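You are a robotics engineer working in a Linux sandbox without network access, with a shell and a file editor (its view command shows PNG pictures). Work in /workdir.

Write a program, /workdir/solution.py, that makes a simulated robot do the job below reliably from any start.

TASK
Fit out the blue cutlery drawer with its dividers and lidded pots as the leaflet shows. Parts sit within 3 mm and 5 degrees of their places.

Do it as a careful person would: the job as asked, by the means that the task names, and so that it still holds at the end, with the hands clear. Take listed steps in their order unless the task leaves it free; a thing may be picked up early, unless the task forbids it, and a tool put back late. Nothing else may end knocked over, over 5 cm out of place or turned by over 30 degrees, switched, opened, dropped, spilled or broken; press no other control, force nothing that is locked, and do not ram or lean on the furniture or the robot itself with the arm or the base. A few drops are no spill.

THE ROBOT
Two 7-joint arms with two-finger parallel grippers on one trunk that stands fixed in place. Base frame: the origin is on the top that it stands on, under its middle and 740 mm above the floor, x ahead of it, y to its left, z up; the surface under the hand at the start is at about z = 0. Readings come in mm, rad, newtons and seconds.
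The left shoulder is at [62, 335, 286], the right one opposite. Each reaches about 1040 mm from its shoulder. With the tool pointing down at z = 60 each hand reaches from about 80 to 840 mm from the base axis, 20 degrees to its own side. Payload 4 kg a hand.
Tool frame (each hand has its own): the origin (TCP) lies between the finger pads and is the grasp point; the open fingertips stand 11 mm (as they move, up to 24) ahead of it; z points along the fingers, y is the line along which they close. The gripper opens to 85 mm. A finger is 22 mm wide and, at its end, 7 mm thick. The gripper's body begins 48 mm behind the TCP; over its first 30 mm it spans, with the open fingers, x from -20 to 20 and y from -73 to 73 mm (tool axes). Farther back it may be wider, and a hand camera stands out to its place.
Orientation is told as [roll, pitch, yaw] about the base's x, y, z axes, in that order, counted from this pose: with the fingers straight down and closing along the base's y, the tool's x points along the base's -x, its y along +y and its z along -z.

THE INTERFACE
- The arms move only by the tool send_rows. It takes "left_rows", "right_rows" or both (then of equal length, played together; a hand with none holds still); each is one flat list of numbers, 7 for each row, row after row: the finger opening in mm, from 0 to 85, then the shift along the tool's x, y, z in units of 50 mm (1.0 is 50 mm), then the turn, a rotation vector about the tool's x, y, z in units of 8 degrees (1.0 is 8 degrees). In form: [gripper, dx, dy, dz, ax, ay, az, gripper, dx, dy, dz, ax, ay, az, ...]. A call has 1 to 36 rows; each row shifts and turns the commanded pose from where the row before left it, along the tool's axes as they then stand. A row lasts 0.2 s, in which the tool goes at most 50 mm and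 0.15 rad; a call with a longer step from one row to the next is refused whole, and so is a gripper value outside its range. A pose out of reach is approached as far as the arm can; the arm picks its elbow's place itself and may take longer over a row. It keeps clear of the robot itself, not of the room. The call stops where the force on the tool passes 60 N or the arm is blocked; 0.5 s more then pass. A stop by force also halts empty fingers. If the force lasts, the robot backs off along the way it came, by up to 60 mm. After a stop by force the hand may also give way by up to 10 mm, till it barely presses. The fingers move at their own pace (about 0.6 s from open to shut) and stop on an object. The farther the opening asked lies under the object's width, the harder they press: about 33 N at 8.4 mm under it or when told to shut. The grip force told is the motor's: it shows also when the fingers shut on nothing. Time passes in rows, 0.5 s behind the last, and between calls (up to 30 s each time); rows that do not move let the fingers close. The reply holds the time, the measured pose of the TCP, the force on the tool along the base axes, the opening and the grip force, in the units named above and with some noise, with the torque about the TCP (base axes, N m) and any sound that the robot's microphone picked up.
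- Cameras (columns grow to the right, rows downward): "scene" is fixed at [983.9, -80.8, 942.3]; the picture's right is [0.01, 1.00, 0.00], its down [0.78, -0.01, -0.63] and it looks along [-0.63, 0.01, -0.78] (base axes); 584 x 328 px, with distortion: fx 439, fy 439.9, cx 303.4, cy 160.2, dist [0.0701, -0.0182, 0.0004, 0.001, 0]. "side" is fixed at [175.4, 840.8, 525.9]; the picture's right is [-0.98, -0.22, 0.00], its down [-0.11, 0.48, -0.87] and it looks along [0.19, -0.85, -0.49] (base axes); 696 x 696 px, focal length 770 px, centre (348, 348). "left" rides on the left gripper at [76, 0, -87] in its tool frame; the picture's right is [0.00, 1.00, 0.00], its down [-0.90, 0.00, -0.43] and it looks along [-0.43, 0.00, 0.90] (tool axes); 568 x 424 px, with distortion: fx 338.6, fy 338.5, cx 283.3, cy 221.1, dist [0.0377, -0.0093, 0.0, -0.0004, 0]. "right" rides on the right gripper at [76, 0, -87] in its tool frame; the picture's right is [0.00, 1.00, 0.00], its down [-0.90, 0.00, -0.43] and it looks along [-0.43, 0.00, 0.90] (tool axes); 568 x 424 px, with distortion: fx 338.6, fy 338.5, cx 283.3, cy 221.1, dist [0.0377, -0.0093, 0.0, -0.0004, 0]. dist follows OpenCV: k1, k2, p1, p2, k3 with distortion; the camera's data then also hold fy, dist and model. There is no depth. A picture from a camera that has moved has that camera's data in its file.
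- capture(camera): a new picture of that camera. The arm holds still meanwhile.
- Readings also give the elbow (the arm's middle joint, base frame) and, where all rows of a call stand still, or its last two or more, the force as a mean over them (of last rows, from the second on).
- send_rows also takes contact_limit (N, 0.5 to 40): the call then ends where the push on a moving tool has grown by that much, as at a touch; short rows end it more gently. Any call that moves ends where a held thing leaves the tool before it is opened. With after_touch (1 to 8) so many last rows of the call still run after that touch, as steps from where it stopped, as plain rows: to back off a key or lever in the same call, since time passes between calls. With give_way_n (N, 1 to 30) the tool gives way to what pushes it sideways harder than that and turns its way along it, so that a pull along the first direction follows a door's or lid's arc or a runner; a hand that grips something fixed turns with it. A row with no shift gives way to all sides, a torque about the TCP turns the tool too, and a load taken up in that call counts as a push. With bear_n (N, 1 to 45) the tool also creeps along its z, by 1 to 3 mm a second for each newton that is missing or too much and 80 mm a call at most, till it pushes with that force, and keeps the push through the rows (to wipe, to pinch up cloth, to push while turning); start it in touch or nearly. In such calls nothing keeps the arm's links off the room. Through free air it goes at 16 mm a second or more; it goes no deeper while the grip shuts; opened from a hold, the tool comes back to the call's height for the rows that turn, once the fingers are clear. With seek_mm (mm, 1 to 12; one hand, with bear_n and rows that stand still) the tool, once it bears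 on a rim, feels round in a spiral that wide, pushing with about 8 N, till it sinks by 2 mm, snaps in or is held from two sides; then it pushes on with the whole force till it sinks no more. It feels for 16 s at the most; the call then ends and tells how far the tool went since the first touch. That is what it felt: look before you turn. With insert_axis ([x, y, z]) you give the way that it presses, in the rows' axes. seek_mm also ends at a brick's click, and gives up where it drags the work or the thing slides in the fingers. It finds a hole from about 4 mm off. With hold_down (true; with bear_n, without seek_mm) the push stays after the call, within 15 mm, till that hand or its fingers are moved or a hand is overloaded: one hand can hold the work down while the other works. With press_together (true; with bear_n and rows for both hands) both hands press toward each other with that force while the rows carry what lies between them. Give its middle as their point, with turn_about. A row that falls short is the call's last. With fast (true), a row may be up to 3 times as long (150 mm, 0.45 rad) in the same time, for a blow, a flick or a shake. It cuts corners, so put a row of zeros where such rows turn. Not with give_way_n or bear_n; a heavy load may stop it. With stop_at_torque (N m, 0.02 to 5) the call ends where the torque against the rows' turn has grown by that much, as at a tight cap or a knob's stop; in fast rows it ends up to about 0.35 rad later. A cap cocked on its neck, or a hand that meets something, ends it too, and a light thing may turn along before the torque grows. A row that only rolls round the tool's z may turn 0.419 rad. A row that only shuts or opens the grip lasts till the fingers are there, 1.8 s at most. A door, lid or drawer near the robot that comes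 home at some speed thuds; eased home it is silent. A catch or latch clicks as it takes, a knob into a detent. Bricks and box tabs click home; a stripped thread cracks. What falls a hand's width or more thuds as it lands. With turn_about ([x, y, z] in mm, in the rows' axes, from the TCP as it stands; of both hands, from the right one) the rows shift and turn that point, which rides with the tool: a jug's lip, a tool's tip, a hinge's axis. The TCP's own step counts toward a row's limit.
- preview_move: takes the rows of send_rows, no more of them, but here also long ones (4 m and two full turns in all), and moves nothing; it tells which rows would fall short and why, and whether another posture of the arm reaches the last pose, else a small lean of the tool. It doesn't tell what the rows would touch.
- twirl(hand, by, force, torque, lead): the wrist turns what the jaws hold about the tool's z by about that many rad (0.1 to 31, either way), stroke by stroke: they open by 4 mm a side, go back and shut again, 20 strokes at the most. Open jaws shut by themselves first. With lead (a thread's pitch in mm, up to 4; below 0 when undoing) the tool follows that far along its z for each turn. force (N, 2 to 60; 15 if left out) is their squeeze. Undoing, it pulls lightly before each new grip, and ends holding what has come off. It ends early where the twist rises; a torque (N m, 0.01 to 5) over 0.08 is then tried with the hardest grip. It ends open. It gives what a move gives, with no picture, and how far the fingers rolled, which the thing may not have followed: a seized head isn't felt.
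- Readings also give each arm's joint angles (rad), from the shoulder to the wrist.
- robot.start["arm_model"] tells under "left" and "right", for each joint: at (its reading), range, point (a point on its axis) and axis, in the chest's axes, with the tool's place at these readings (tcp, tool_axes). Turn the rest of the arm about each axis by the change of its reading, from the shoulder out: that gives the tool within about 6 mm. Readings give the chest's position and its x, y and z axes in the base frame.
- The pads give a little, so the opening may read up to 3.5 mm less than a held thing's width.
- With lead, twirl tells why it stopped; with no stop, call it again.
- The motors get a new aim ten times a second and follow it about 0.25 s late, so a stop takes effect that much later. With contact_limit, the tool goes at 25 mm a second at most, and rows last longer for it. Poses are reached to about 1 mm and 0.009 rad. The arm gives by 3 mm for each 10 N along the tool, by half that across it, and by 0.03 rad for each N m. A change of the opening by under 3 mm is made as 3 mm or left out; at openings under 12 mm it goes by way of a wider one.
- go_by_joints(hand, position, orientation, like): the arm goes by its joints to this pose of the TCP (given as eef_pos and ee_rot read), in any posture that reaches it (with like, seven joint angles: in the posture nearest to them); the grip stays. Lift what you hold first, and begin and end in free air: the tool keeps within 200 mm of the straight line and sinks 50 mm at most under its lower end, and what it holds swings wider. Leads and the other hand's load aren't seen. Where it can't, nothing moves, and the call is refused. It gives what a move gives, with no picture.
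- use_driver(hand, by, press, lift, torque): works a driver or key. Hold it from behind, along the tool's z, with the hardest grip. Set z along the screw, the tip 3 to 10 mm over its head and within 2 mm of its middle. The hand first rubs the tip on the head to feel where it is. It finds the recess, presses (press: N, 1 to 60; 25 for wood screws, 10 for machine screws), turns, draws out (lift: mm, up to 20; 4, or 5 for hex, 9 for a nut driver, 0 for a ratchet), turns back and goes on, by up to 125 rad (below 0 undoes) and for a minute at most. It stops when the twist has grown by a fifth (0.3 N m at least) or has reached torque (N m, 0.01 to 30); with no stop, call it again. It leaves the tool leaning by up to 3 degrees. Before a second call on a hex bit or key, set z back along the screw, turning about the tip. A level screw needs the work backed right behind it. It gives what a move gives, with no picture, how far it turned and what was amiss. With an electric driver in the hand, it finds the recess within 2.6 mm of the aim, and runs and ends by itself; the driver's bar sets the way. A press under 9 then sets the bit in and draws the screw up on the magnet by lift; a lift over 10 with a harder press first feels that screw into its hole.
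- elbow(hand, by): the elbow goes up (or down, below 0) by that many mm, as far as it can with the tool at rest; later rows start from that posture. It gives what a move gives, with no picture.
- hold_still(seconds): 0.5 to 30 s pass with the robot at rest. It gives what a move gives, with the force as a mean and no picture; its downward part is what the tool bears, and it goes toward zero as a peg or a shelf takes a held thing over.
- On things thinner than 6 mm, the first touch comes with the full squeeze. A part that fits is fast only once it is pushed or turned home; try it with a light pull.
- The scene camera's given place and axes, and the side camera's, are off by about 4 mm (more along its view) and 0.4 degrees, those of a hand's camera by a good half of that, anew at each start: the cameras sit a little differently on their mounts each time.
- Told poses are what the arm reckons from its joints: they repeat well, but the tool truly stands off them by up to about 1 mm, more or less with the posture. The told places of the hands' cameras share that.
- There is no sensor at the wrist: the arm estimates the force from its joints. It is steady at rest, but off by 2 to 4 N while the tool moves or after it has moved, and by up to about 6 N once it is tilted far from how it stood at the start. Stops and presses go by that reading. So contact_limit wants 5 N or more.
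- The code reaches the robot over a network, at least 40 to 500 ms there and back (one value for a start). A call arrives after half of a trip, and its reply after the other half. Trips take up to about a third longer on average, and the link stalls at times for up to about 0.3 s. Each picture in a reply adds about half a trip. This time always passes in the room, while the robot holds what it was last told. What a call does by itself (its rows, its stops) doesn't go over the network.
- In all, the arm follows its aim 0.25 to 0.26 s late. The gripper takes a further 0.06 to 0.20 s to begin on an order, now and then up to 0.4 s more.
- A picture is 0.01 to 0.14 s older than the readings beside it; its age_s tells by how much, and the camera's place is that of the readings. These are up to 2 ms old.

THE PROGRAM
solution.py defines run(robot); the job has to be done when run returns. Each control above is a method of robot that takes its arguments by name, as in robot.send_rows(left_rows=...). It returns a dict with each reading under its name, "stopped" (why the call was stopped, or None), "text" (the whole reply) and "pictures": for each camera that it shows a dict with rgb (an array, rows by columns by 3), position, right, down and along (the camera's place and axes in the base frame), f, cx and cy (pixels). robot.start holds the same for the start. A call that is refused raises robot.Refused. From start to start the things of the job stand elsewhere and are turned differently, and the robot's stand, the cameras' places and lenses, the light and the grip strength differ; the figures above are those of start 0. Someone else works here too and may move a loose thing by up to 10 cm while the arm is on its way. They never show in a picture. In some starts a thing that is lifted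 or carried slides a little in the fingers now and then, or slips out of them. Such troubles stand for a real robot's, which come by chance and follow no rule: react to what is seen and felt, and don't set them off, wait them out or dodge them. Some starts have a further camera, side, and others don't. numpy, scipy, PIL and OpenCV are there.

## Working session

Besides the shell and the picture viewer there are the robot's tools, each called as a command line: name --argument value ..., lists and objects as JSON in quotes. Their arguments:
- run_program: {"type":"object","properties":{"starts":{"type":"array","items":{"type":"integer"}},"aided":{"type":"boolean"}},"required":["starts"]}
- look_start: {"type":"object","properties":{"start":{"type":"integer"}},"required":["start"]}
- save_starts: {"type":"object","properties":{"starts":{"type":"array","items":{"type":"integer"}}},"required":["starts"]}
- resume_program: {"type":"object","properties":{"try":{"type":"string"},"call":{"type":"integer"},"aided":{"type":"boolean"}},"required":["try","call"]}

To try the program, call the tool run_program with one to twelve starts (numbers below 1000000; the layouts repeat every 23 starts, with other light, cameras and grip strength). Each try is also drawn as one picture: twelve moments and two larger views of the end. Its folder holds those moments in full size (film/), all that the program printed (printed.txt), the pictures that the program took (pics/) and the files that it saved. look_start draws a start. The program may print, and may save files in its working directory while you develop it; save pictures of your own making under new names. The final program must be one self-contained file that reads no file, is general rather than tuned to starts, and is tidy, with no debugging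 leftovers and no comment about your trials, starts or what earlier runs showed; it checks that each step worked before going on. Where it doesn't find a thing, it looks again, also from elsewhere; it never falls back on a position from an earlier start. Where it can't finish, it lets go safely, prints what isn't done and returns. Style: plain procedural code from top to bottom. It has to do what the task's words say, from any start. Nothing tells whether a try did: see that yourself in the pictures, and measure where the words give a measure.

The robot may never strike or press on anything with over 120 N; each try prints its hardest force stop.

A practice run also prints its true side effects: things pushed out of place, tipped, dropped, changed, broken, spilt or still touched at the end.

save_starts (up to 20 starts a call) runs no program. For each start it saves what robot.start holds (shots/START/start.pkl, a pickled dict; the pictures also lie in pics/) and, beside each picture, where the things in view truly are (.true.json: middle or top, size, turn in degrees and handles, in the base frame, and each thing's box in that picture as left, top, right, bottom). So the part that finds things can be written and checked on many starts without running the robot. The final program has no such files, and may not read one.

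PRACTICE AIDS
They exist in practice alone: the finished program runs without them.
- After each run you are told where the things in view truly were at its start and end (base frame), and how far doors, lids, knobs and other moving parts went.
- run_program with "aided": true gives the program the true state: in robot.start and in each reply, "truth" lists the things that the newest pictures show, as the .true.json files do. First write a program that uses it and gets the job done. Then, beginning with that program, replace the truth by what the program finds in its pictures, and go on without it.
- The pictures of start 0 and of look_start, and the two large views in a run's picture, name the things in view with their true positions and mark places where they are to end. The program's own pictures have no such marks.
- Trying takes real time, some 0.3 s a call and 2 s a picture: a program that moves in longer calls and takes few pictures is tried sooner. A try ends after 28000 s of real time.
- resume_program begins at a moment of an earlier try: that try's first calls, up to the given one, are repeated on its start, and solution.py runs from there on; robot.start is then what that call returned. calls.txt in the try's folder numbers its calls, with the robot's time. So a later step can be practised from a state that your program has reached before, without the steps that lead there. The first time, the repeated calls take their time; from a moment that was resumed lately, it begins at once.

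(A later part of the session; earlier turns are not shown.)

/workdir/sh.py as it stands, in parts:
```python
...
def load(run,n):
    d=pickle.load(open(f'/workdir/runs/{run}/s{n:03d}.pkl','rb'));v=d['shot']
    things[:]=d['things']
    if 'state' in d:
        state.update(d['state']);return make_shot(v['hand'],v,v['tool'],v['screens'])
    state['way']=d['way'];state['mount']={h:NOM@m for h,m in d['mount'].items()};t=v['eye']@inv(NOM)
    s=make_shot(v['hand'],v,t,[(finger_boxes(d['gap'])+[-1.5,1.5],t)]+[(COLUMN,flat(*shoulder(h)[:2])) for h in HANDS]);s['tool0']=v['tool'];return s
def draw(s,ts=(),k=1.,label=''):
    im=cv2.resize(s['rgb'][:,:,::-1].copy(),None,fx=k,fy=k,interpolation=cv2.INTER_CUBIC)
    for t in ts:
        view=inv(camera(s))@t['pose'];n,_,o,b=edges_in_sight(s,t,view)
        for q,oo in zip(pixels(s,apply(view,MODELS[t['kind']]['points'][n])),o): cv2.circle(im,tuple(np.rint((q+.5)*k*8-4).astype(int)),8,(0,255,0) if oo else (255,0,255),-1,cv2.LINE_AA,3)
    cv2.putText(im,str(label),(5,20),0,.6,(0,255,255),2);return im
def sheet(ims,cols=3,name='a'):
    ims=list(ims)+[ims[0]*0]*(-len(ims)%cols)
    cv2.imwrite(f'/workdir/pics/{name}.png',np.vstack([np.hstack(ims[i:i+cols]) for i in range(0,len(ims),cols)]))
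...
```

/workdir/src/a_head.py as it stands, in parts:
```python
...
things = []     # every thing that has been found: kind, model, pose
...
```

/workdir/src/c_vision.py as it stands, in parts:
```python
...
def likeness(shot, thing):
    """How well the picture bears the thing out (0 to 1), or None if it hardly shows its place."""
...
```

```bash
cd /workdir/src && cat m_rescue.py z_dev.py; cat ../sh.py ../t33.py
```

```text
# ------------------------------------------------------------------ standing a fallen part up again

def loose_parts():
    return [thing for thing in things if 'width' in KINDS[thing['kind']] and not thing['home']]


def stands(thing):
    return thing['pose'][2, 2] > .998 and abs(thing['pose'][2, 3]) < 3


def centre_of(thing):
    return apply(thing['pose'], middle_of(thing['kind']))


def room_between(thing, other):
    points = apply(inv(other['pose']) @ thing['pose'], MODELS[thing['kind']]['points'])
    return away_from(MODELS[other['kind']]['boxes'], points).min()


def forget(thing, near):
    """Give up a part's place as unknown."""
    things[:] = [other for other in things if other is not thing]
    state['lost'].append((thing['kind'], near))


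def check_others(shots, but):
    """Forget the loose parts and lids that the pictures show to be gone from their places."""
    for thing in [other for other in things if other['home'] and other['kind'] == 'lid'] + loose_parts():
        if thing is not but and sum(likeness(shot, thing) is not None for shot in shots) > 1:
            known = thing['pose']
            thing['pose'] = fit(shots, thing, (2, 2, 1, .01, .01, .03))[0]
            gone, thing['pose'] = overall_likeness(shots, thing) < .5, known
            if gone:
                forget(thing, centre_of(thing))


def levelled(thing, shots):
    """The part as standing on the table, if the pictures bear that out as well as the pose it has."""
    if thing['pose'][2, 2] > .985 and abs(thing['pose'][2, 3]) < 4:
        level = dict(thing, pose=flat(*thing['pose'][:2, 3], heading(thing['pose'])))
        level['pose'] = fit(shots, level, ON_TABLE)[0]
        if overall_likeness(shots, level) > overall_likeness(shots, thing) - .06:
            return level
    return thing


def locate(kind, near):
    """Look for a part, first round the point where it was last, then over the whole table."""
    spots = [np.array([x, y, 25.]) for x in (200, 430) for y in (-540, -300, -50, 200, 430)]
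    long = kind in LONG_KINDS
    for spot in [near] + sorted(spots, key=lambda spot: norm(spot - near)):
        far = views_of(spot, 400, 4)
        maps = [strange_edges(shot, kind) for shot in far]
        thing = best_fit(far, maps, kind, [twin for pose in hunt(maps, kind, spot, 240) for twin in look_alikes(kind, pose)])
        note('far %.2f' % (overall_likeness(far, thing) if thing else -1), thing and thing['pose'])
        if thing is None or overall_likeness(far, thing) < .45:
            continue
        close = views_of(centre_of(thing), 290 if long else 210, 4)
        maps = [strange_edges(shot, kind) for shot in close]
        poses = [thing['pose']] + hunt(maps, kind, centre_of(thing), 160 if long else 70)
        thing = best_fit(close + far, maps, kind, [twin for pose in poses for twin in look_alikes(kind, pose)])
        note('close %.2f room %.1f' % (overall_likeness(close, thing), room_of(thing)), thing['pose'])
        if overall_likeness(close, thing) > .4 and overall_likeness(close + far, thing) > .55 and -4.5 < room_of(thing) < 7:
            thing = levelled(thing, close)
            things.append(thing)
            check_others(far, thing)
            return
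    raise Stuck('a %s is nowhere in sight' % kind)


@functools.cache
def pinches(kind):
    """Grips from all sides that close on two opposite faces, each with a cost for how insecure it is."""
    solid, middle, ways = points_in(MODELS[kind]['boxes'], 2), middle_of(kind), []
    for k, side, angle in itertools.product(range(3), (1, -1), np.radians(range(0, 360, 15))):
        across = side * np.eye(3)[k]
        along = np.cos(angle) * np.eye(3)[k - 1] + np.sin(angle) * np.eye(3)[k - 2]
        axes = np.array([np.cross(across, along), across, along]).T
        local = (solid - middle) @ axes
        step = 20 if np.ptp(local[:, 0]) > 100 else 10
        for station in step * np.arange(-6, 7):
            strip = local[np.abs(local[:, 0] - station) < 11]
            for bite in (7, 10, 14, 20, 28) if len(strip) else ():
                tips = strip[:, 2].min() + bite
                between = strip[strip[:, 2] < tips]
                faces = between[:, 1].min(), between[:, 1].max()
                cells = [{*map(tuple, between[np.abs(between[:, 1] - face) < .3][:, ::2] // 3)} for face in faces]
                touched, width = 3 * np.array(list(cells[0] & cells[1])), faces[1] - faces[0]
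                if len(touched) < 9 or not 4 < width < 70:
                    continue
                tcp = np.array([station, np.mean(faces), tips - tip_ahead(width)])
                if away_from(np.delete(hand_boxes(width), (0, 1, 4, 5), 0), local[::23] - tcp).min() > 2:
                    cost = 100 / len(touched) + norm(touched.mean(0)) / 12 + 6 * abs(np.sin(2 * angle))
                    ways.append(dict(grip=frame(middle + axes @ tcp, axes), width=width, cost=cost))
    return sorted(ways, key=lambda way: way['cost'])


def ways_to_pick(thing):
    """The ways in which a hand can get at a part as it lies, best first.

    Where there is little room, the jaws may come twisted against the part, and turn it as they shut.
    """
    ways, found = [], []
    for pinch, twist, hand in itertools.product(pinches(thing['kind']), (0, -.1, .1, -.2, .2), HANDS):
        way = dict(pinch, thing=thing, hand=hand, twist=twist)
        pose = taking_pose(way)
        if pose[2, 2] < -.6 and abs(pose[2, 1]) < .75 and not (twist and thing['kind'] in LONG_KINDS):
            ways.append(dict(way, cost=way['cost'] + 25 * (1 + pose[2, 2]) + 50 * abs(twist) + awkwardness(hand, pose)))
    for way in sorted(ways, key=lambda way: way['cost']):
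        pose = taking_pose(way)
        if len(found) >= 40 or way['cost'] > (found[0]['cost'] + 15 if found else 100):
            break
        for spare in (7, 12, 20):
            way = dict(way, opening=min(85, way['width'] + spare + 25 * abs(way['twist'])))
            room = clearance(pose, way, thing)
            if room < .7 or not within_reach(way['hand'], pose):
                break
            found.append(dict(way, cost=way['cost'] + 60 / spare + 2 * max(0, 4 - room)))
    return sorted(found, key=lambda way: way['cost'])


def can_stand(way, slant):
    """Whether the hand is clear of the table, and leans no more than so far, when the part is upright."""
    grip = way['grip']
    return grip[2, 2] < -np.cos(slant) and apply(grip, hand_points(way['opening'], way['width']))[:, 2].min() > 4


def free_spot(way, place):
    """A pose on the bare table where the hand can stand the part, to take it from there to its place."""
    thing, hand, spots = way['thing'], way['hand'], []
    for x, y, turn in itertools.product(range(-90, 121, 30), (225, -225, -265, -305, -345, -385, -425), range(0, 360, 30)):
        spot = things[0]['pose'] @ flat(x, y, np.radians(turn))
        spots.append((awkwardness(hand, spot @ way['grip']) + distance(spot, place) / 100 + (turn % 90 > 0), spot))
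    points, lying = points_in(MODELS[thing['kind']]['boxes'], 12), thing['pose']
    free = (spot for cost, spot in sorted(spots, key=lambda pair: pair[0])
            if cost < np.inf and room_around(apply(spot, points), thing) > 25
            and within_reach(hand, spot @ way['grip'], TURNING_HEIGHT) and clearance(spot @ way['grip'], way, thing) > 5)
    for spot in itertools.islice(free, 0, 40, 5):
        thing['pose'] = spot
        onward, thing['pose'] = choose_way([thing], place), lying
        if onward:
            return spot
    return None


def meeting_place(giver, taker):
    """A pose in the air at which both hands can hold the part, each coming from its own side; or None."""
    a, b, side = giver['grip'][:3, 2], taker['grip'][:3, 2], np.sign(shoulder(giver['hand'])[1])
    apart = unit(a - b)
    onward = unit(a + b) if norm(a + b) > .1 else unit(np.cross(apart, giver['grip'][:3, 1]))
    between = (giver['grip'] + taker['grip'])[:3, 3] / 2
    points = points_in(MODELS[giver['thing']['kind']]['boxes'], 30)
    for tilt, x in itertools.product(np.radians((0, 25, -20, 50, 75, 100, -60)), (370, 420, 320)):
        inward, ahead = np.array([0, -side, 0]), np.array([np.sin(tilt), 0, -np.cos(tilt)])
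        axes = np.array([inward, ahead, np.cross(inward, ahead)]).T @ np.array([apart, onward, np.cross(apart, onward)])
        pose = frame((x, 0, TURNING_HEIGHT) - axes @ between, axes)
        if apply(pose, points)[:, 2].min() > 150 and all(
                posture(way['hand'], pose @ way['grip'] @ frame((0, 0, -back))) is not None
                for way in (giver, taker) for back in (0, 140)):
            return pose
    return None


def takeovers(giver):
    """The ways in which the other hand can take the part from this one, each with the pose where they meet."""
    points, barred = apply(giver['grip'], hand_points(giver['opening'], giver['width'])[::2]), set()
    for pinch in pinches(giver['thing']['kind']):
        taker = dict(pinch, thing=giver['thing'], hand=HANDS[giver['hand'] == 'left'], opening=min(85, pinch['width'] + 22))
        bearing = taker['grip'][:3, :3].tobytes()
        if bearing in barred or giver['grip'][:3, 2] @ taker['grip'][:3, 2] > .3 or not can_stand(taker, .6):
            continue
        boxes = np.vstack([hand_boxes(taker['opening']), finger_boxes(taker['width'])]) + [-9, 9]
        if not inside(boxes, apply(inv(taker['grip']), points)).any():
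            barred.add(bearing)
            meeting = meeting_place(giver, taker)
            if meeting is not None:
                yield taker, meeting


def plan_rescue(thing, place):
    """How to stand a part on the table: the way to pick it up, the way in which the other hand
    takes it over (or None), the pose in which that happens, and the spot."""
    def plans():
        givers = ways_to_pick(thing)
        yield from [(giver, None, None) for giver in givers if can_stand(giver, .65)][:3]
        for giver in givers:
            for taker, meeting in itertools.islice(takeovers(giver), 2):
                yield giver, taker, meeting

    for giver, taker, meeting in itertools.islice(plans(), 10):
        spot = free_spot(taker or giver, place)
        if spot is not None:
            return giver, taker, meeting, spot
    return None


def hand_over(giver, taker, meeting):
    thing, hand = giver['thing'], taker['hand']
    swing(giver['hand'], meeting @ inv(giver['held']))
    thing['pose'] = tool(giver['hand']) @ giver['held']
    pose = thing['pose'] @ taker['grip']
    state['parked'][hand] = False
    jaws(hand, taker['opening'])
    swing(hand, pose @ frame((0, 0, -130)))
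    if shift(hand, 40 * pose[:3, 2]) or not holds(giver):
        raise Trouble('the %s was lost on its way to the other hand' % thing['kind'])
    close_on(taker, -pose[:3, 2], (2, 2, 2, .02, .02, .02))
    release(giver, -130 * tool(giver['hand'])[:3, 2])
    park(giver['hand'])


def stand_up(thing, place):
    """Pick a part up as it lies and stand it on the bare table; tell whether there was a way to."""
    plan = plan_rescue(thing, place)
    if plan is None:
        return False
    way, taker, meeting, spot = plan
    take(way, (1.5, 1.5, 1.5, .015, .015, .015))
    lift(way, 60)
    rise(way['hand'], TURNING_HEIGHT)
    if taker:
        hand_over(way, taker, meeting)
        way = taker
    way['start'] = spot @ inv(way['held'])
    swing(way['hand'], aloft(way['start'], TURNING_HEIGHT))
    if not lay_down(way, way['start']):
        raise Trouble('the %s was not set down' % thing['kind'])
    thing['pose'] = spot
    confirm(thing, look(way['hand']), ON_TABLE, 7)
    state['part'] = None
    return True


def drag(thing):
    """Draw a part that no grip can reach toward more room, under the shut fingertips; tell whether there was a way to."""
    lying, kind = thing['pose'], thing['kind']
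    points = apply(lying, points_in(MODELS[kind]['boxes'], 9))
    floor = min(0, room_of(thing)) - 1
    above = centre_of(thing) + 200 * UP
    top = above - UP * hits_on([(bounds(MODELS[kind]['boxes']), lying)], above, -UP[None])
    moves = []
    for angle in heading(things[0]['pose']) + np.arange(8) * np.pi / 4:
        for length in range(6, 61, 6):
            move = apply(flat(0, 0, angle), (length, 0, 0))
            if room_around(points + move + 2 * UP, thing) < floor:
                break
            rooms = [room_around(part + move + 30 * UP, thing) for part in np.array_split(points, 8)]
            moves.append((np.mean(rooms) - length / 50, move))
    for _, move in sorted(moves, key=lambda pair: -pair[0])[:6]:
        shut = dict(opening=0, width=0)
        poses = [(hand, tool_pose(*(top + tip_ahead(0) * UP), turn)) for hand in HANDS for turn in range(0, 360, 30)]
        for hand, pose in sorted(poses, key=lambda pair: awkwardness(*pair)):
            if all(within_reach(hand, end) and clearance(end, shut, thing) > 1.5 for end in (pose, frame(move) @ pose)):
                travel(hand, raised(pose, 100))
                jaws(hand, 0)
                glide(hand, raised(pose, 20), 10, contact_limit=8)
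                glide(hand, raised(pose, -15), 2, contact_limit=6)
                shift(hand, move, 3, bear_n=6)
                note('drag %s' % move, tool(hand))
                rise(hand, TRAVEL_HEIGHT)
                forget(thing, centre_of(thing) + move)
                return True
    return False




# ---- development logging
import pickle, time, traceback
np.set_printoptions(precision=2, suppress=True, linewidth=200, legacy='1.25')
_log = open('log.txt', 'w')
_n = [0]
def log(*a): print(*a, file=_log, flush=True)
def six(p): return '[%.2f %.2f %.2f | %.1f %.1f %.1f]' % (*p[:3, 3], *(1e3 * turn_between(np.eye(4), p)))
def note(name, p=None): log('  ##', name, six(p) if p is not None else '')
def _dump(name, **more):
    pickle.dump(dict(things=things, state={k: v for k, v in state.items() if k not in ('robot', 'readings')}, **more), open(name, 'wb'))
_call = call
def call(control, **a):
    _n[0] += 1
    h = a.get('hand') or ('left' if 'left_rows' in a else 'right')
    try: s = _call(control, **a)
    except Exception as e:
        _n[0] -= 1; log(_n[0], control, 'EXC', repr(e)[:300]); raise
    r = state['readings']
    opt = {k: v for k, v in a.items() if k not in ('hand', 'left_rows', 'right_rows', 'position', 'orientation', 'like', 'insert_axis')}
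    extra = [l for l in r['text'].split('\n') if not l.startswith(('left_', 'right_', 'clock', 'chest', 'left h', 'right h'))]
    log(_n[0], r['clock'], h[0], control[:4], len(a.get(h + '_rows', [])) // 7, opt or '', r[h + '_eef_pos'], r[h + '_ee_rot'], 'F', r[h + '_force'], r[h + '_finger_gap'], ('STOP ' + s[:150]) if s else '', ' / '.join(e for e in extra if 'seek_mm' in a or 'sound' in e.lower() or 'hear' in e.lower())[:400])
    return s
_look = look
def look(hand):
    _n[0] += 1
    s = _look(hand)
    log(_n[0], 'look', hand)
    _dump('s%03d.pkl' % _n[0], shot={k: v for k, v in s.items() if k not in ('image', 'warmth', 'walnut')})
    return s
_take = take
def take(way, spread):
    thing = way['thing']; g = thing['pose'] @ way['grip']
    log('==== take', thing['kind'], six(thing['pose']), way['hand'], 'tool', g[:3, 3], 'z', g[:3, 2], 'width %.0f' % way['width'], 'call', _n[0])
    return _take(way, spread)
_see_held = see_held
def see_held(way, shot, *a):
    r = _see_held(way, shot, *a)
    note('held %.2f slid %.1f' % (likeness(shot, way['thing']) or -1, way['slid']), way['grip'] @ way['held']); return r
_see_drawer = see_drawer
def see_drawer(shot, *a):
    p = things[0]['pose']; r = _see_drawer(shot, *a)
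    note('drawer %.2f' % (likeness(shot, things[0]) or -1), inv(p) @ things[0]['pose']); return r
_confirm = confirm
def confirm(thing, shot, *a):
    p = thing['pose']
    try: return _confirm(thing, shot, *a)
    finally: note('confirm %.2f' % (likeness(shot, thing) or -1), inv(p) @ thing['pose'])
_ti = Trouble.__init__
def _init(self, *a): log('!!!! TROUBLE', *a, 'call', _n[0]); _ti(self, *a)
Trouble.__init__ = _init
_locate = locate
def locate(kind, near):
    log('==== locate', kind, near, 'call', _n[0]); _dump('at%03d.pkl' % _n[0])
    return _locate(kind, near)
_plan = plan_rescue
def plan_rescue(thing, place):
    t0 = time.time(); _dump('at%03d.pkl' % _n[0]); r = _plan(thing, place)
    log('==== plan %.1fs' % (time.time() - t0), thing['kind'], 'call', _n[0], r and [w and (w['hand'], w['grip'][:3, 3], w['grip'][:3, 2], w['grip'][:3, 1], 'w %.0f o %.0f c %.1f' % (w['width'], w['opening'], w['cost'])) for w in r[:2]], r and r[2] is not None and six(r[2]), r and six(r[3]))
    return r

def truth_note(thing):
    N = {'pot': 'beech pot', 'lid': 'walnut lid'}
    T = [t for t in state.get('truth', []) if t['name'] == N.get(thing['kind'], thing['kind'])]
    if T:
        c = apply(thing['pose'], bounds(MODELS[thing['kind']]['boxes'])[0].mean(1))
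        t = min(T, key=lambda t: norm(np.array(t['centre']) - c))
        log('  ## TRUE', {k: v for k, v in t.items() if k not in ('box',)}, 'mine', c, 'x', thing['pose'][:3, 0], 'up', thing['pose'][:3, 2])
def look2(hand):
    _n[0] += 1
    robot = state['robot']; cap = robot.capture
    class R:
        Refused = robot.Refused
        def capture(self, **a):
            r = cap(**a); state['truth'] = r.get('truth', []); return r
    state['robot'] = R()
    try: s = _look(hand)
    finally: state['robot'] = robot
    log(_n[0], 'look', hand)
    _dump('s%03d.pkl' % _n[0], shot={k: v for k, v in s.items() if k not in ('image', 'warmth', 'walnut', 'brass')})
    return s
look = look2
_locate2 = locate
def locate(kind, near):
    _locate2(kind, near)
    truth_note([t for t in things if t['kind'] == kind][-1])
_note = note
def note(name, p=None):
    _note(name, p)
    if name == 'final': truth_note(state['part'])
_work_on = work_on
def work_on(steps):
    _dump('w%03d.pkl' % _n[0]); return _work_on(steps)
# injected drops
_inj = dict(count=None, done=[], rng=np.random.default_rng(int(time.time() * 1e3) % 2 ** 31))
_put_in = put_in
def put_in(way, step):
    _inj['rng'] = _inj['rng']
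    rng = _inj['rng']
    if rng.random() < DROPS.get(step['kind'], 0) - sum(s is step for s in _inj['done']):
        n = int(max(distance(way['thing']['pose'], way['goal']) / 80, 1)) + 1
        _inj['count'] = int(rng.integers(0, n + 2))
    _inj['done'].append(step)
    try: return _put_in(way, step)
    finally: _inj['count'] = None
_call2 = call
def call(control, **a):
    if _inj['count'] is not None and state['ways'] and holds(state['ways'][0]) and not state['parked'][state['ways'][0]['hand']]:
        way = state['ways'][0]; h = way['hand']
        if _inj['count'] == 0:
            _inj['count'] = None; share = _inj['rng'].uniform(.15, 1)
            if control == 'send_rows':
                a[h + '_rows'] = a[h + '_rows'][:7 * max(1, int(share * len(a[h + '_rows']) / 7))]
            else:
                a['position'] = (tool(h)[:3, 3] * (1 - share) + share * np.array(a['position'])).tolist()
            _call2(control, **a)
            log('#### INJECTED DROP', way['thing']['kind'], tool(h)[:3, 3])
            _call2('send_rows', **{h + '_rows': [min(85, way['width'] + 5.), 0, 0, 0, 0, 0, 0] * 3})
            _call2('send_rows', **{h + '_rows': [0, 0, 0, 0, 0, 0, 0]})
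            return 'the thing left the tool'
        _inj['count'] -= 1
    return _call2(control, **a)
_run = run
def run(robot):
    global set_up, look_round
    if RESUMES and robot.start['clock'] > 5:
        RESUME, RESUME_N = RESUMES[min(RESUMES, key=lambda c: abs(c - robot.start['clock']))]
        def set_up(robot):
            import base64
            d = pickle.loads(base64.b64decode(RESUME)); things[:] = d['things']; state.update(d['state'], robot=robot, readings=robot.start); _n[0] = RESUME_N
            for s in state['steps']: s.setdefault('pressed', False)
        def look_round(): pass
    try: _run(robot)
    except Exception as e:
        log(traceback.format_exc()); print('CRASH', repr(e), _n[0])
    log('END', len(undone()), 'undone')
import sys,pickle,time,glob
exec(''.join(open(f).read() for f in sorted(glob.glob('/workdir/src/[a-y]_*.py'))))
def note(*a): pass
_s=pickle.load(open('/workdir/shots/5/start.pkl','rb'));state.update(arms=_s['arm_model'],chest=frame(_s['chest position']),failed=[],lost=[],ways=[])
np.set_printoptions(precision=2,suppress=True,linewidth=200,legacy='1.25')
def six(p): return '[%.2f %.2f %.2f | %.1f %.1f %.1f]' % (*p[:3, 3], *(1e3 * turn_between(np.eye(4), p)))
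NOM=frame((76,0,-87),np.array([[0,1,0],[-.9,0,-.436],[-.436,0,.9]]).T);NOM[:3,:3]=Rotation.from_matrix(NOM[:3,:3]).as_matrix()
def load(run,n):
    d=pickle.load(open(f'/workdir/runs/{run}/s{n:03d}.pkl','rb'));v=d['shot']
    things[:]=d['things']
    if 'state' in d:
        state.update(d['state']);return make_shot(v['hand'],v,v['tool'],v['screens'])
    state['way']=d['way'];state['mount']={h:NOM@m for h,m in d['mount'].items()};t=v['eye']@inv(NOM)
    s=make_shot(v['hand'],v,t,[(finger_boxes(d['gap'])+[-1.5,1.5],t)]+[(COLUMN,flat(*shoulder(h)[:2])) for h in HANDS]);s['tool0']=v['tool'];return s
def draw(s,ts=(),k=1.,label=''):
    im=cv2.resize(s['rgb'][:,:,::-1].copy(),None,fx=k,fy=k,interpolation=cv2.INTER_CUBIC)
    for t in ts:
        view=inv(camera(s))@t['pose'];n,_,o,b=edges_in_sight(s,t,view)
        for q,oo in zip(pixels(s,apply(view,MODELS[t['kind']]['points'][n])),o): cv2.circle(im,tuple(np.rint((q+.5)*k*8-4).astype(int)),8,(0,255,0) if oo else (255,0,255),-1,cv2.LINE_AA,3)
    cv2.putText(im,str(label),(5,20),0,.6,(0,255,255),2);return im
def sheet(ims,cols=3,name='a'):
    ims=list(ims)+[ims[0]*0]*(-len(ims)%cols)
    cv2.imwrite(f'/workdir/pics/{name}.png',np.vstack([np.hstack(ims[i:i+cols]) for i in range(0,len(ims),cols)]))
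def at(run,name):
    d=pickle.load(open(f'/workdir/runs/{run}/{name}.pkl','rb'));things[:]=d['things'];state.update(d['state']);return d
if __name__=='__main__':
    run=sys.argv[1];ov='-o' in sys.argv
    sheet([draw(load(run,int(n)),things if ov else (),1,n) for n in sys.argv[2:] if n[0]!='-'])
from sh import *
from t20 import looks
ims=[]
for run,n0 in (('022_start101',317),('022_start101',410),('022_start109',335),('022_start109',486)):
    ns=looks(run,n0,6)
    for i in (0,1,4):
        s=load(run,ns[i+1] if 0 else ns[i]);d=pickle.load(open(f'runs/{run}/s{ns[i]:03d}.pkl','rb'))
        th=state['part']
        if state['ways']: th['pose']=s['tool']@state['ways'][0]['held']
        ims.append(draw(s,[th]+([things[0]] if i==4 else []),1,f'{run[-3:]} {ns[i]}'))
sheet(ims,3)
```

```bash
cd /workdir; cat ev.sh; for r in runs/022_start1*; do echo == $r; grep -E "TROUBLE|## drawer|==== take" $r/log.txt | awk '/drawer/{printf "%s ", $3} /take/{printf "\n%s %s(%s): ", $3, $4, $NF} /TROUBLE/{printf "\n   %s", $0}'; echo; done 2>&1 | head -220
```

```text
#!/bin/bash
for d in "$@"; do echo "=== $d"; grep -E "INJ|====|!!!!|TRUE|## far|## close|## final|## press|## sought|END|Error|## drag" $d/log.txt | grep -v "send " | sed "s/array//g; s/'size': \[[^]]*\], //; s/'name': //; s/  */ /g" | cut -c1-${W:-250}; done
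== runs/022_start100
0.79 
cross divider(78): 0.89 0.86 0.86 
long divider(117): 0.73 0.82 0.87 
long divider(155): 0.59 0.81 0.87 
long divider(190): 0.90 0.85 0.86 
short divider(227): 0.79 0.87 0.85 
short divider(263): -1.00 0.62 0.88 
pot [399.61(305): 
   !!!! TROUBLE the pot is not where it was call 3160.88 
pot [387.38(354): -1.00 0.88 0.87 
pot [448.04(391): 0.84 0.87 0.88 
lid [412.17(427): 0.82 0.83 0.91 
lid [-5.75(466): 0.90 0.88 
== runs/022_start101
0.90 
cross divider(78): 0.92 0.85 0.89 
long divider(118): 0.71 0.79 0.91 
long divider(156): 
   !!!! TROUBLE the long divider could not be lifted call 172
long divider(208): 
long divider(231): 0.90 
long divider(279): -1.00 0.85 0.56 
long divider(316): 0.21 
   !!!! TROUBLE the long divider is not down in its place call 350
long divider(381): 0.59 
long divider(409): 0.55 
   !!!! TROUBLE the long divider does not go in call 4340.92 
long divider(477): 0.86 0.77 0.86 
short divider(518): 0.60 0.68 0.84 
short divider(557): -1.00 0.78 0.85 
pot [467.09(597): -1.00 0.84 0.81 
pot [189.41(633): 0.84 0.87 0.87 
lid [227.20(672): 
   !!!! TROUBLE the lid could not be lifted call 6870.86 
lid [224.35(727): 0.84 
   !!!! TROUBLE the lid is not down in its place call 764
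lid [238.85(798): 0.75 
lid [339.30(826): 0.81 0.78 0.89 
lid [460.16(864): 0.76 0.87 
== runs/022_start102
0.84 
cross divider(78): 0.89 0.90 0.90 
long divider(115): 0.69 0.80 0.90 
long divider(153): -1.00 0.83 0.65 
long divider(186): 0.83 0.85 0.83 
short divider(219): 0.73 0.77 0.83 
short divider(263): 0.68 0.57 0.87 
pot [482.35(305): -1.00 0.85 0.86 
pot [416.34(341): 0.87 0.87 0.84 
lid [216.03(378): 0.72 0.78 0.79 
lid [188.67(416): 0.93 0.83 
== runs/022_start103
0.93 
cross divider(78): 0.86 0.91 0.94 
long divider(117): 0.73 0.86 0.94 
long divider(152): -1.00 0.90 0.89 
long divider(191): 0.83 0.90 0.85 
short divider(227): 0.82 0.76 0.85 
short divider(266): 0.80 0.79 0.85 
pot [452.30(301): 
   !!!! TROUBLE the pot is not where it was call 3120.87 
pot [533.98(350): -1.00 0.90 0.87 
pot [443.72(387): 0.78 0.90 0.86 
lid [299.01(424): 0.72 0.90 0.92 
lid [173.31(460): 0.89 0.87 
== runs/022_start104
0.88 
cross divider(78): 0.85 0.90 0.91 
long divider(114): 0.74 0.85 0.93 
long divider(151): -1.00 0.87 0.89 
long divider(188): 0.87 0.89 0.91 
short divider(221): 0.84 0.92 0.89 
short divider(258): -1.00 0.58 0.93 
pot [390.72(293): -1.00 0.90 0.90 
pot [214.36(328): 0.81 0.88 0.93 
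lid [448.38(363): 0.91 0.94 0.90 
lid [567.24(400): 0.86 0.92 
== runs/022_start105
0.89 
cross divider(78): 0.82 0.90 0.90 
long divider(117): 
   !!!! TROUBLE the hand was stopped on its way call 134
long divider(163): 0.87 
long divider(191): 0.70 0.78 0.91 
long divider(228): -1.00 0.87 0.89 
long divider(262): 0.83 0.67 0.91 
short divider(303): 0.86 0.84 0.77 
short divider(342): -1.00 0.60 0.92 
pot [401.08(381): -1.00 0.87 0.87 
pot [54.06(418): 0.73 0.81 0.83 
lid [417.07(456): 
   !!!! TROUBLE the lid is not where it was call 4670.82 
lid [375.30(505): 0.79 0.81 0.78 
lid [123.72(542): 
   !!!! TROUBLE the arm found no way call 5590.95 
lid [121.57(610): -1.00 
   !!!! TROUBLE the lid is not down in its place call 642
lid [187.40(676): 0.80 
lid [349.73(702): 0.82 0.80 
== runs/022_start106
0.85 
cross divider(78): 0.84 0.83 0.89 
long divider(114): 0.74 0.83 0.90 
long divider(150): -1.00 0.90 0.58 
long divider(188): 0.83 0.89 0.81 
short divider(227): 0.83 0.76 0.86 
short divider(268): -1.00 0.55 0.81 
pot [478.25(308): -1.00 0.85 0.88 
pot [211.00(346): 0.91 0.90 0.75 
lid [495.61(381): 0.82 0.86 0.77 
lid [264.30(417): 0.73 0.82 
== runs/022_start107
0.82 
cross divider(78): 0.89 0.91 0.87 
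long divider(117): 0.73 0.88 0.90 
long divider(154): -1.00 0.86 0.87 
long divider(188): 0.90 0.86 0.83 
short divider(225): 0.80 0.81 0.81 
short divider(262): 0.57 0.67 0.83 
pot [366.54(301): -1.00 0.84 0.85 
pot [514.47(336): 
   !!!! TROUBLE the pot is not where it was call 3460.86 
pot [608.85(384): 0.78 0.83 0.88 
lid [247.40(420): 0.79 0.90 0.77 
lid [272.86(458): 0.74 0.87 
== runs/022_start108
0.89 
cross divider(78): 0.87 0.88 0.91 
long divider(114): 0.70 0.87 0.88 
long divider(152): -1.00 0.78 0.52 
long divider(190): 0.82 0.89 0.84 
short divider(226): 0.76 0.84 0.83 
short divider(267): 0.75 0.75 0.91 
pot [395.49(302): 0.75 0.83 0.86 
pot [551.67(337): 0.81 0.87 0.80 
lid [407.49(374): 0.81 0.80 0.83 
lid [539.27(408): 0.76 0.82 
== runs/022_start109
0.89 
cross divider(78): 0.85 0.90 0.95 
long divider(114): 
   !!!! TROUBLE the hand was stopped on its way call 133
long divider(211): 0.94 
long divider(255): 0.69 0.82 0.90 
long divider(294): -1.00 0.86 0.61 
long divider(334): 0.15 
   !!!! TROUBLE the long divider is not down in its place call 373
long divider(401): 0.57 
long divider(430): 
   !!!! TROUBLE the long divider could not be lifted call 4460.57 
long divider(485): 0.23 
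   !!!! TROUBLE the long divider does not go in call 5130.62 
long divider(556): 0.23 
   !!!! TROUBLE the long divider is not down in its place call 591
long divider(620): 0.57 
long divider(649): 
   !!!! TROUBLE the long divider could not be lifted call 6650.61 
long divider(704): 0.22 0.51 0.89 
short divider(742): 0.83 0.75 0.77 
short divider(780): 0.83 0.64 0.92 
pot [472.50(822): 
   !!!! TROUBLE the pot could not be lifted call 837
pot [470.85(872): 0.90 
pot [309.31(917): 0.90 0.91 0.86 
pot [597.57(953): 0.84 0.88 0.86 
lid [372.46(992): 0.84 0.91 0.89 
lid [168.20(1028): 0.89 0.95 
== runs/022_start110
0.86 
cross divider(78): 0.84 0.86 0.88 
long divider(115): 0.75 0.86 0.91 
long divider(155): -1.00 0.84 0.63 
long divider(190): 0.80 0.87 0.91 
short divider(229): 0.78 0.80 0.83 
short divider(266): 0.67 0.54 0.92 
pot [454.95(303): 
   !!!! TROUBLE the hand was stopped on its way call 323
pot [271.61(359): 0.83 
pot [310.55(403): 0.81 0.89 0.91 
pot [553.22(439): 
   !!!! TROUBLE the hand was stopped on its way call 4570.90 
pot [414.56(496): 0.77 0.84 0.92 
lid [515.39(530): 0.84 0.89 0.94 
lid [211.84(569): 0.80 0.94 
== runs/022_start111
0.87 
cross divider(78): 0.92 0.92 0.93 
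long divider(115): 
   !!!! TROUBLE the hand was stopped on its way call 1310.94 
long divider(168): 0.71 0.85 0.92 
long divider(209): -1.00 0.87 0.86 
long divider(245): 0.84 0.90 0.93 
short divider(283): 0.83 0.80 0.85 
short divider(318): 0.55 0.84 0.92 
pot [413.78(359): -1.00 0.89 0.86 
pot [281.69(394): 
   !!!! TROUBLE the pot could not be lifted call 4090.86 
pot [268.39(448): 0.85 0.84 0.88 
lid [435.76(488): 0.86 0.83 0.87 
lid [197.02(530): 0.87 0.85 
```

```bash
cd /workdir; for r in 101 109 102 106 108 110; do echo == $r; grep -E "TROUBLE|## drawer|==== take|look (left|right)" runs/022_start$r/log.txt | awk '/look/{n=$1} /drawer/{print n, $0} /take/{print $1,$2,$3,$4,$(NF-14), $NF} /TROUBLE/{print}' | sed -n 1,42p | cut -c1-110; done
```

```text
== 101
78   ## drawer 0.90 [-0.74 1.16 0.00 | 0.0 0.0 -3.1]
==== take cross divider 0.1 78
103   ## drawer 0.92 [-0.19 -0.05 0.00 | 0.0 0.0 -0.0]
113   ## drawer 0.85 [0.42 0.06 0.00 | 0.0 0.0 0.9]
118   ## drawer 0.89 [-0.06 -0.36 0.00 | 0.0 0.0 -1.2]
==== take long divider -2.2] 118
142   ## drawer 0.71 [-0.16 -0.58 0.00 | 0.0 0.0 -0.1]
151   ## drawer 0.79 [-0.33 -0.23 0.00 | 0.0 0.0 0.3]
156   ## drawer 0.91 [0.44 1.12 0.00 | 0.0 0.0 1.5]
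==== take long divider 1.0 156
!!!! TROUBLE the long divider could not be lifted call 172
==== take long divider 0.6 208
==== take long divider tool 231
279   ## drawer 0.90 [0.08 -0.31 0.00 | 0.0 0.0 1.2]
==== take long divider -2.7] 279
301   ## drawer -1.00 [-0.26 0.02 0.00 | 0.0 0.0 -0.3]
310   ## drawer 0.85 [-0.22 0.45 0.00 | 0.0 0.0 0.7]
316   ## drawer 0.56 [1.06 1.40 0.00 | 0.0 0.0 8.2]
==== take long divider right 316
336   ## drawer 0.21 [-0.41 -0.53 0.00 | 0.0 0.0 -0.2]
!!!! TROUBLE the long divider is not down in its place call 350
==== take long divider -88.6] 381
409   ## drawer 0.59 [1.55 -0.06 0.00 | 0.0 0.0 13.1]
==== take long divider 1.8] 409
430   ## drawer 0.55 [-0.33 -1.78 0.00 | 0.0 0.0 -0.2]
!!!! TROUBLE the long divider does not go in call 434
477   ## drawer 0.92 [-1.69 0.05 0.00 | 0.0 0.0 -21.8]
==== take long divider -0.1] 477
499   ## drawer 0.86 [-0.48 -0.27 0.00 | 0.0 0.0 -0.3]
512   ## drawer 0.77 [0.16 0.32 0.00 | 0.0 0.0 -0.4]
518   ## drawer 0.86 [1.35 -1.52 0.00 | 0.0 0.0 4.3]
==== take short divider 1567.7] 518
543   ## drawer 0.60 [-0.50 -0.20 0.00 | 0.0 0.0 0.1]
552   ## drawer 0.68 [-0.03 -0.12 0.00 | 0.0 0.0 0.5]
557   ## drawer 0.84 [0.05 0.35 0.00 | 0.0 0.0 -1.2]
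==== take short divider 1567.2] 557
580   ## drawer -1.00 [0.08 0.31 0.00 | 0.0 0.0 0.1]
593   ## drawer 0.78 [-0.02 -0.07 0.00 | 0.0 0.0 -0.5]
597   ## drawer 0.85 [0.03 0.19 0.00 | 0.0 0.0 -0.7]
==== take pot [467.09 129.9] 597
620   ## drawer -1.00 [-0.31 -0.30 0.00 | 0.0 0.0 0.2]
629   ## drawer 0.84 [-0.03 0.04 0.00 | 0.0 0.0 -0.6]
== 109
78   ## drawer 0.89 [0.10 0.10 0.00 | 0.0 0.0 -1.9]
==== take cross divider 0.6 78
103   ## drawer 0.85 [-0.12 -0.07 0.00 | 0.0 0.0 0.1]
109   ## drawer 0.90 [-0.15 0.34 0.00 | 0.0 0.0 -1.3]
114   ## drawer 0.95 [0.17 -0.50 0.00 | 0.0 0.0 2.1]
==== take long divider left 114
!!!! TROUBLE the hand was stopped on its way call 133
==== take long divider 141.5] 211
255   ## drawer 0.94 [0.06 -0.04 0.00 | 0.0 0.0 -1.9]
==== take long divider -0.8] 255
280   ## drawer 0.69 [-0.13 -0.56 0.00 | 0.0 0.0 -0.8]
289   ## drawer 0.82 [0.21 0.42 0.00 | 0.0 0.0 0.9]
294   ## drawer 0.90 [-0.13 -0.04 0.00 | 0.0 0.0 0.7]
==== take long divider -1.3] 294
319   ## drawer -1.00 [0.07 0.01 0.00 | 0.0 0.0 -0.1]
328   ## drawer 0.86 [-0.21 0.22 0.00 | 0.0 0.0 0.2]
334   ## drawer 0.61 [-0.32 2.36 0.00 | 0.0 0.0 -3.3]
==== take long divider right 334
359   ## drawer 0.15 [0.15 0.05 0.00 | 0.0 0.0 0.1]
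!!!! TROUBLE the long divider is not down in its place call 373
==== take long divider 122.2 401
430   ## drawer 0.57 [1.49 0.42 0.00 | 0.0 0.0 11.2]
==== take long divider -6.5] 430
!!!! TROUBLE the long divider could not be lifted call 446
485   ## drawer 0.57 [-0.87 0.64 0.00 | 0.0 0.0 -8.8]
==== take long divider -4.5] 485
506   ## drawer 0.23 [-1.17 -1.30 0.00 | 0.0 0.0 0.0]
!!!! TROUBLE the long divider does not go in call 513
556   ## drawer 0.62 [1.20 0.59 0.00 | 0.0 0.0 -2.1]
==== take long divider -15.3] 556
577   ## drawer 0.23 [-1.28 -0.53 0.00 | 0.0 0.0 0.3]
!!!! TROUBLE the long divider is not down in its place call 591
==== take long divider 2.2] 620
649   ## drawer 0.57 [1.65 0.42 0.00 | 0.0 0.0 10.0]
==== take long divider -4.3] 649
!!!! TROUBLE the long divider could not be lifted call 665
704   ## drawer 0.61 [-0.29 0.40 0.00 | 0.0 0.0 -8.1]
==== take long divider -10.3] 704
725   ## drawer 0.22 [-1.68 -1.33 0.00 | 0.0 0.0 0.0]
736   ## drawer 0.51 [0.06 0.25 0.00 | 0.0 0.0 -0.7]
742   ## drawer 0.89 [1.06 -2.38 0.00 | 0.0 0.0 4.6]
==== take short divider 1573.8] 742
== 102
78   ## drawer 0.84 [0.74 1.14 0.00 | 0.0 0.0 -1.0]
==== take cross divider 0.3 78
101   ## drawer 0.89 [0.26 0.61 0.00 | 0.0 0.0 0.2]
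110   ## drawer 0.90 [0.06 -0.80 0.00 | 0.0 0.0 -0.7]
115   ## drawer 0.90 [-0.10 -0.36 0.00 | 0.0 0.0 -0.2]
==== take long divider 1.4] 115
139   ## drawer 0.69 [-0.05 0.09 0.00 | 0.0 0.0 -0.0]
148   ## drawer 0.80 [-0.05 0.03 0.00 | 0.0 0.0 -2.5]
153   ## drawer 0.90 [-0.38 0.47 0.00 | 0.0 0.0 3.6]
==== take long divider 0.5] 153
174   ## drawer -1.00 [-0.11 0.42 0.00 | 0.0 0.0 0.0]
181   ## drawer 0.83 [0.17 -0.27 0.00 | 0.0 0.0 1.2]
186   ## drawer 0.65 [0.55 1.88 0.00 | 0.0 0.0 4.6]
==== take long divider 1.3 186
207   ## drawer 0.83 [-0.21 -2.21 0.00 | 0.0 0.0 -2.0]
213   ## drawer 0.85 [-0.07 0.04 0.00 | 0.0 0.0 -2.9]
219   ## drawer 0.83 [-0.99 -0.91 0.00 | 0.0 0.0 -0.5]
==== take short divider right 219
244   ## drawer 0.73 [-0.54 0.52 0.00 | 0.0 0.0 -1.0]
257   ## drawer 0.77 [0.39 -1.01 0.00 | 0.0 0.0 2.7]
263   ## drawer 0.83 [0.75 1.62 0.00 | 0.0 0.0 -3.7]
==== take short divider 1575.0] 263
287   ## drawer 0.68 [-0.43 -0.19 0.00 | 0.0 0.0 -0.5]
300   ## drawer 0.57 [0.78 0.64 0.00 | 0.0 0.0 0.5]
305   ## drawer 0.87 [-1.04 -1.03 0.00 | 0.0 0.0 2.0]
==== take pot [482.35 right 305
328   ## drawer -1.00 [0.28 0.18 0.00 | 0.0 0.0 -0.3]
337   ## drawer 0.85 [-0.24 -1.09 0.00 | 0.0 0.0 -1.0]
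341   ## drawer 0.86 [-0.59 0.67 0.00 | 0.0 0.0 0.3]
==== take pot [416.34 right 341
365   ## drawer 0.87 [0.36 -0.46 0.00 | 0.0 0.0 0.1]
374   ## drawer 0.87 [-0.37 0.45 0.00 | 0.0 0.0 -1.4]
378   ## drawer 0.84 [0.12 -0.13 0.00 | 0.0 0.0 1.1]
==== take lid [216.03 right 378
402   ## drawer 0.72 [0.41 -0.13 0.00 | 0.0 0.0 0.5]
411   ## drawer 0.78 [-0.13 0.33 0.00 | 0.0 0.0 0.1]
416   ## drawer 0.79 [0.64 0.50 0.00 | 0.0 0.0 0.5]
==== take lid [188.67 839.4] 416
437   ## drawer 0.93 [-0.01 0.17 0.00 | 0.0 0.0 0.2]
446   ## drawer 0.83 [0.33 0.09 0.00 | 0.0 0.0 1.1]
== 106
78   ## drawer 0.85 [-0.14 -0.22 0.00 | 0.0 0.0 -0.0]
==== take cross divider 0.7 78
100   ## drawer 0.84 [-0.01 0.28 0.00 | 0.0 0.0 -0.2]
109   ## drawer 0.83 [0.10 0.15 0.00 | 0.0 0.0 -2.4]
114   ## drawer 0.89 [-0.37 -0.48 0.00 | 0.0 0.0 1.4]
==== take long divider 0.6] 114
138   ## drawer 0.74 [0.09 -0.54 0.00 | 0.0 0.0 -0.0]
145   ## drawer 0.83 [0.14 0.83 0.00 | 0.0 0.0 -2.1]
150   ## drawer 0.90 [0.37 0.25 0.00 | 0.0 0.0 2.1]
==== take long divider 0.2 150
174   ## drawer -1.00 [-0.27 -0.15 0.00 | 0.0 0.0 0.8]
183   ## drawer 0.90 [0.52 0.24 0.00 | 0.0 0.0 -0.9]
188   ## drawer 0.58 [-0.31 1.94 0.00 | 0.0 0.0 7.6]
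==== take long divider -1.0] 188
212   ## drawer 0.83 [0.03 -1.97 0.00 | 0.0 0.0 -2.4]
221   ## drawer 0.89 [-0.23 0.12 0.00 | 0.0 0.0 -4.8]
227   ## drawer 0.81 [0.05 -0.67 0.00 | 0.0 0.0 -1.2]
==== take short divider 1564.9] 227
252   ## drawer 0.83 [0.04 0.11 0.00 | 0.0 0.0 1.7]
262   ## drawer 0.76 [-0.06 -1.47 0.00 | 0.0 0.0 2.5]
268   ## drawer 0.86 [-0.11 1.06 0.00 | 0.0 0.0 -3.6]
==== take short divider left 268
292   ## drawer -1.00 [-0.52 -0.02 0.00 | 0.0 0.0 0.2]
303   ## drawer 0.55 [0.69 0.14 0.00 | 0.0 0.0 -0.7]
308   ## drawer 0.81 [-0.71 -0.51 0.00 | 0.0 0.0 4.4]
==== take pot [478.25 right 308
332   ## drawer -1.00 [-0.03 0.30 0.00 | 0.0 0.0 -0.2]
341   ## drawer 0.85 [0.40 -0.32 0.00 | 0.0 0.0 -1.2]
346   ## drawer 0.88 [-0.04 0.54 0.00 | 0.0 0.0 -1.6]
==== take pot [211.00 340.4] 346
367   ## drawer 0.91 [-0.07 -0.14 0.00 | 0.0 0.0 -0.4]
376   ## drawer 0.90 [-0.01 -0.08 0.00 | 0.0 0.0 0.9]
381   ## drawer 0.75 [0.07 -0.28 0.00 | 0.0 0.0 0.5]
==== take lid [495.61 203.3] 381
404   ## drawer 0.82 [-0.23 0.06 0.00 | 0.0 0.0 -0.2]
413   ## drawer 0.86 [0.28 0.44 0.00 | 0.0 0.0 1.5]
417   ## drawer 0.77 [-0.07 -0.13 0.00 | 0.0 0.0 -0.8]
==== take lid [264.30 right 417
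439   ## drawer 0.73 [-0.49 -0.40 0.00 | 0.0 0.0 -0.6]
448   ## drawer 0.82 [0.20 0.47 0.00 | 0.0 0.0 0.8]
== 108
78   ## drawer 0.89 [1.01 1.37 0.00 | 0.0 0.0 1.0]
==== take cross divider 0.4 78
100   ## drawer 0.87 [0.30 0.36 0.00 | 0.0 0.0 0.7]
109   ## drawer 0.88 [-0.49 -0.66 0.00 | 0.0 0.0 0.2]
114   ## drawer 0.91 [-0.19 -1.01 0.00 | 0.0 0.0 0.5]
==== take long divider left 114
138   ## drawer 0.70 [-0.47 0.46 0.00 | 0.0 0.0 -0.4]
147   ## drawer 0.87 [0.51 -0.25 0.00 | 0.0 0.0 -2.0]
152   ## drawer 0.88 [-0.09 0.29 0.00 | 0.0 0.0 4.2]
==== take long divider 1.0] 152
176   ## drawer -1.00 [-0.39 -0.07 0.00 | 0.0 0.0 -0.8]
185   ## drawer 0.78 [0.44 0.46 0.00 | 0.0 0.0 1.4]
190   ## drawer 0.52 [-0.01 1.67 0.00 | 0.0 0.0 5.1]
==== take long divider 0.4] 190
212   ## drawer 0.82 [0.15 -2.12 0.00 | 0.0 0.0 -2.2]
221   ## drawer 0.89 [-0.19 0.30 0.00 | 0.0 0.0 -3.5]
226   ## drawer 0.84 [-0.59 -0.07 0.00 | 0.0 0.0 -2.7]
==== take short divider left 226
251   ## drawer 0.76 [-0.07 0.16 0.00 | 0.0 0.0 0.5]
261   ## drawer 0.84 [-0.13 -0.04 0.00 | 0.0 0.0 -0.3]
267   ## drawer 0.83 [-0.21 -1.24 0.00 | 0.0 0.0 1.1]
==== take short divider 1578.4] 267
289   ## drawer 0.75 [0.11 -0.22 0.00 | 0.0 0.0 -0.4]
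298   ## drawer 0.75 [-0.01 0.27 0.00 | 0.0 0.0 1.1]
302   ## drawer 0.91 [-0.08 -0.58 0.00 | 0.0 0.0 -1.7]
==== take pot [395.49 right 302
324   ## drawer 0.75 [-0.01 0.31 0.00 | 0.0 0.0 0.5]
333   ## drawer 0.83 [0.04 -0.68 0.00 | 0.0 0.0 -1.0]
337   ## drawer 0.86 [-0.08 0.79 0.00 | 0.0 0.0 0.6]
==== take pot [551.67 right 337
361   ## drawer 0.81 [0.32 -0.13 0.00 | 0.0 0.0 -0.6]
370   ## drawer 0.87 [-0.55 0.08 0.00 | 0.0 0.0 0.4]
374   ## drawer 0.80 [0.26 -0.29 0.00 | 0.0 0.0 -1.1]
==== take lid [407.49 85.0] 374
395   ## drawer 0.81 [0.20 0.03 0.00 | 0.0 0.0 1.3]
404   ## drawer 0.80 [-0.02 0.17 0.00 | 0.0 0.0 -0.6]
408   ## drawer 0.83 [-0.47 -0.01 0.00 | 0.0 0.0 -0.5]
==== take lid [539.27 tool 408
431   ## drawer 0.76 [0.51 -0.07 0.00 | 0.0 0.0 0.3]
438   ## drawer 0.82 [-0.34 -0.07 0.00 | 0.0 0.0 0.2]
== 110
78   ## drawer 0.86 [-0.06 -0.36 0.00 | 0.0 0.0 -0.9]
==== take cross divider 0.0] 78
103   ## drawer 0.84 [-0.12 0.22 0.00 | 0.0 0.0 0.5]
110   ## drawer 0.86 [0.06 0.09 0.00 | 0.0 0.0 0.4]
115   ## drawer 0.88 [0.09 -0.83 0.00 | 0.0 0.0 -1.9]
==== take long divider -0.6] 115
140   ## drawer 0.75 [-0.19 -0.10 0.00 | 0.0 0.0 0.6]
150   ## drawer 0.86 [-0.11 0.02 0.00 | 0.0 0.0 -0.4]
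155   ## drawer 0.91 [0.27 0.53 0.00 | 0.0 0.0 2.9]
==== take long divider left 155
176   ## drawer -1.00 [-0.31 0.22 0.00 | 0.0 0.0 0.8]
185   ## drawer 0.84 [-0.06 -0.63 0.00 | 0.0 0.0 -2.4]
190   ## drawer 0.63 [0.93 2.35 0.00 | 0.0 0.0 7.8]
==== take long divider -0.2] 190
214   ## drawer 0.80 [0.14 -2.21 0.00 | 0.0 0.0 -1.9]
223   ## drawer 0.87 [-0.40 0.07 0.00 | 0.0 0.0 -4.1]
229   ## drawer 0.91 [-0.05 -0.04 0.00 | 0.0 0.0 -0.5]
==== take short divider right 229
251   ## drawer 0.78 [-0.60 0.41 0.00 | 0.0 0.0 -1.0]
260   ## drawer 0.80 [0.30 -0.51 0.00 | 0.0 0.0 -0.3]
266   ## drawer 0.83 [-0.07 0.71 0.00 | 0.0 0.0 -0.4]
==== take short divider left 266
288   ## drawer 0.67 [-0.08 -0.07 0.00 | 0.0 0.0 0.4]
298   ## drawer 0.54 [0.41 -0.45 0.00 | 0.0 0.0 0.5]
303   ## drawer 0.92 [-0.16 0.62 0.00 | 0.0 0.0 -0.5]
==== take pot [454.95 right 303
!!!! TROUBLE the hand was stopped on its way call 323
==== take pot [271.61 2257.8] 359
403   ## drawer 0.83 [0.12 -0.29 0.00 | 0.0 0.0 0.2]
==== take pot [310.55 0.7 403
425   ## drawer 0.81 [-0.09 -0.27 0.00 | 0.0 0.0 -0.9]
434   ## drawer 0.89 [0.14 0.32 0.00 | 0.0 0.0 -0.2]
439   ## drawer 0.91 [-0.40 0.01 0.00 | 0.0 0.0 0.2]
==== take pot [553.22 tool 439
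!!!! TROUBLE the hand was stopped on its way call 457
496   ## drawer 0.90 [0.23 -0.23 0.00 | 0.0 0.0 -1.7]
==== take pot [414.56 -47.4] 496
517   ## drawer 0.77 [0.18 -0.15 0.00 | 0.0 0.0 0.6]
526   ## drawer 0.84 [-0.41 0.15 0.00 | 0.0 0.0 -0.2]
530   ## drawer 0.92 [0.16 0.29 0.00 | 0.0 0.0 1.4]
==== take lid [515.39 1202.8] 530
553   ## drawer 0.84 [-0.04 -0.75 0.00 | 0.0 0.0 0.3]
```

```bash
cd /workdir; cat > t34.py <<'E'
from sh import *
ims=[]
for run,n in (('022_start101',316),('022_start109',334),('022_start110',190),('022_start108',190)):
    s=load(run,n)
    d=things[0]
    print(run,n,'before',likeness(s,d))
    ims.append(draw(s,[d],1.6,f'{run[-3:]} {n} before'))
sheet(ims,2)
E
python t34.py
```

```text
022_start101 316 before 0.40081517932021976
022_start109 334 before 0.8420700692543446
022_start110 190 before 0.8269714494465417
022_start108 190 before 0.7954963678763758
```

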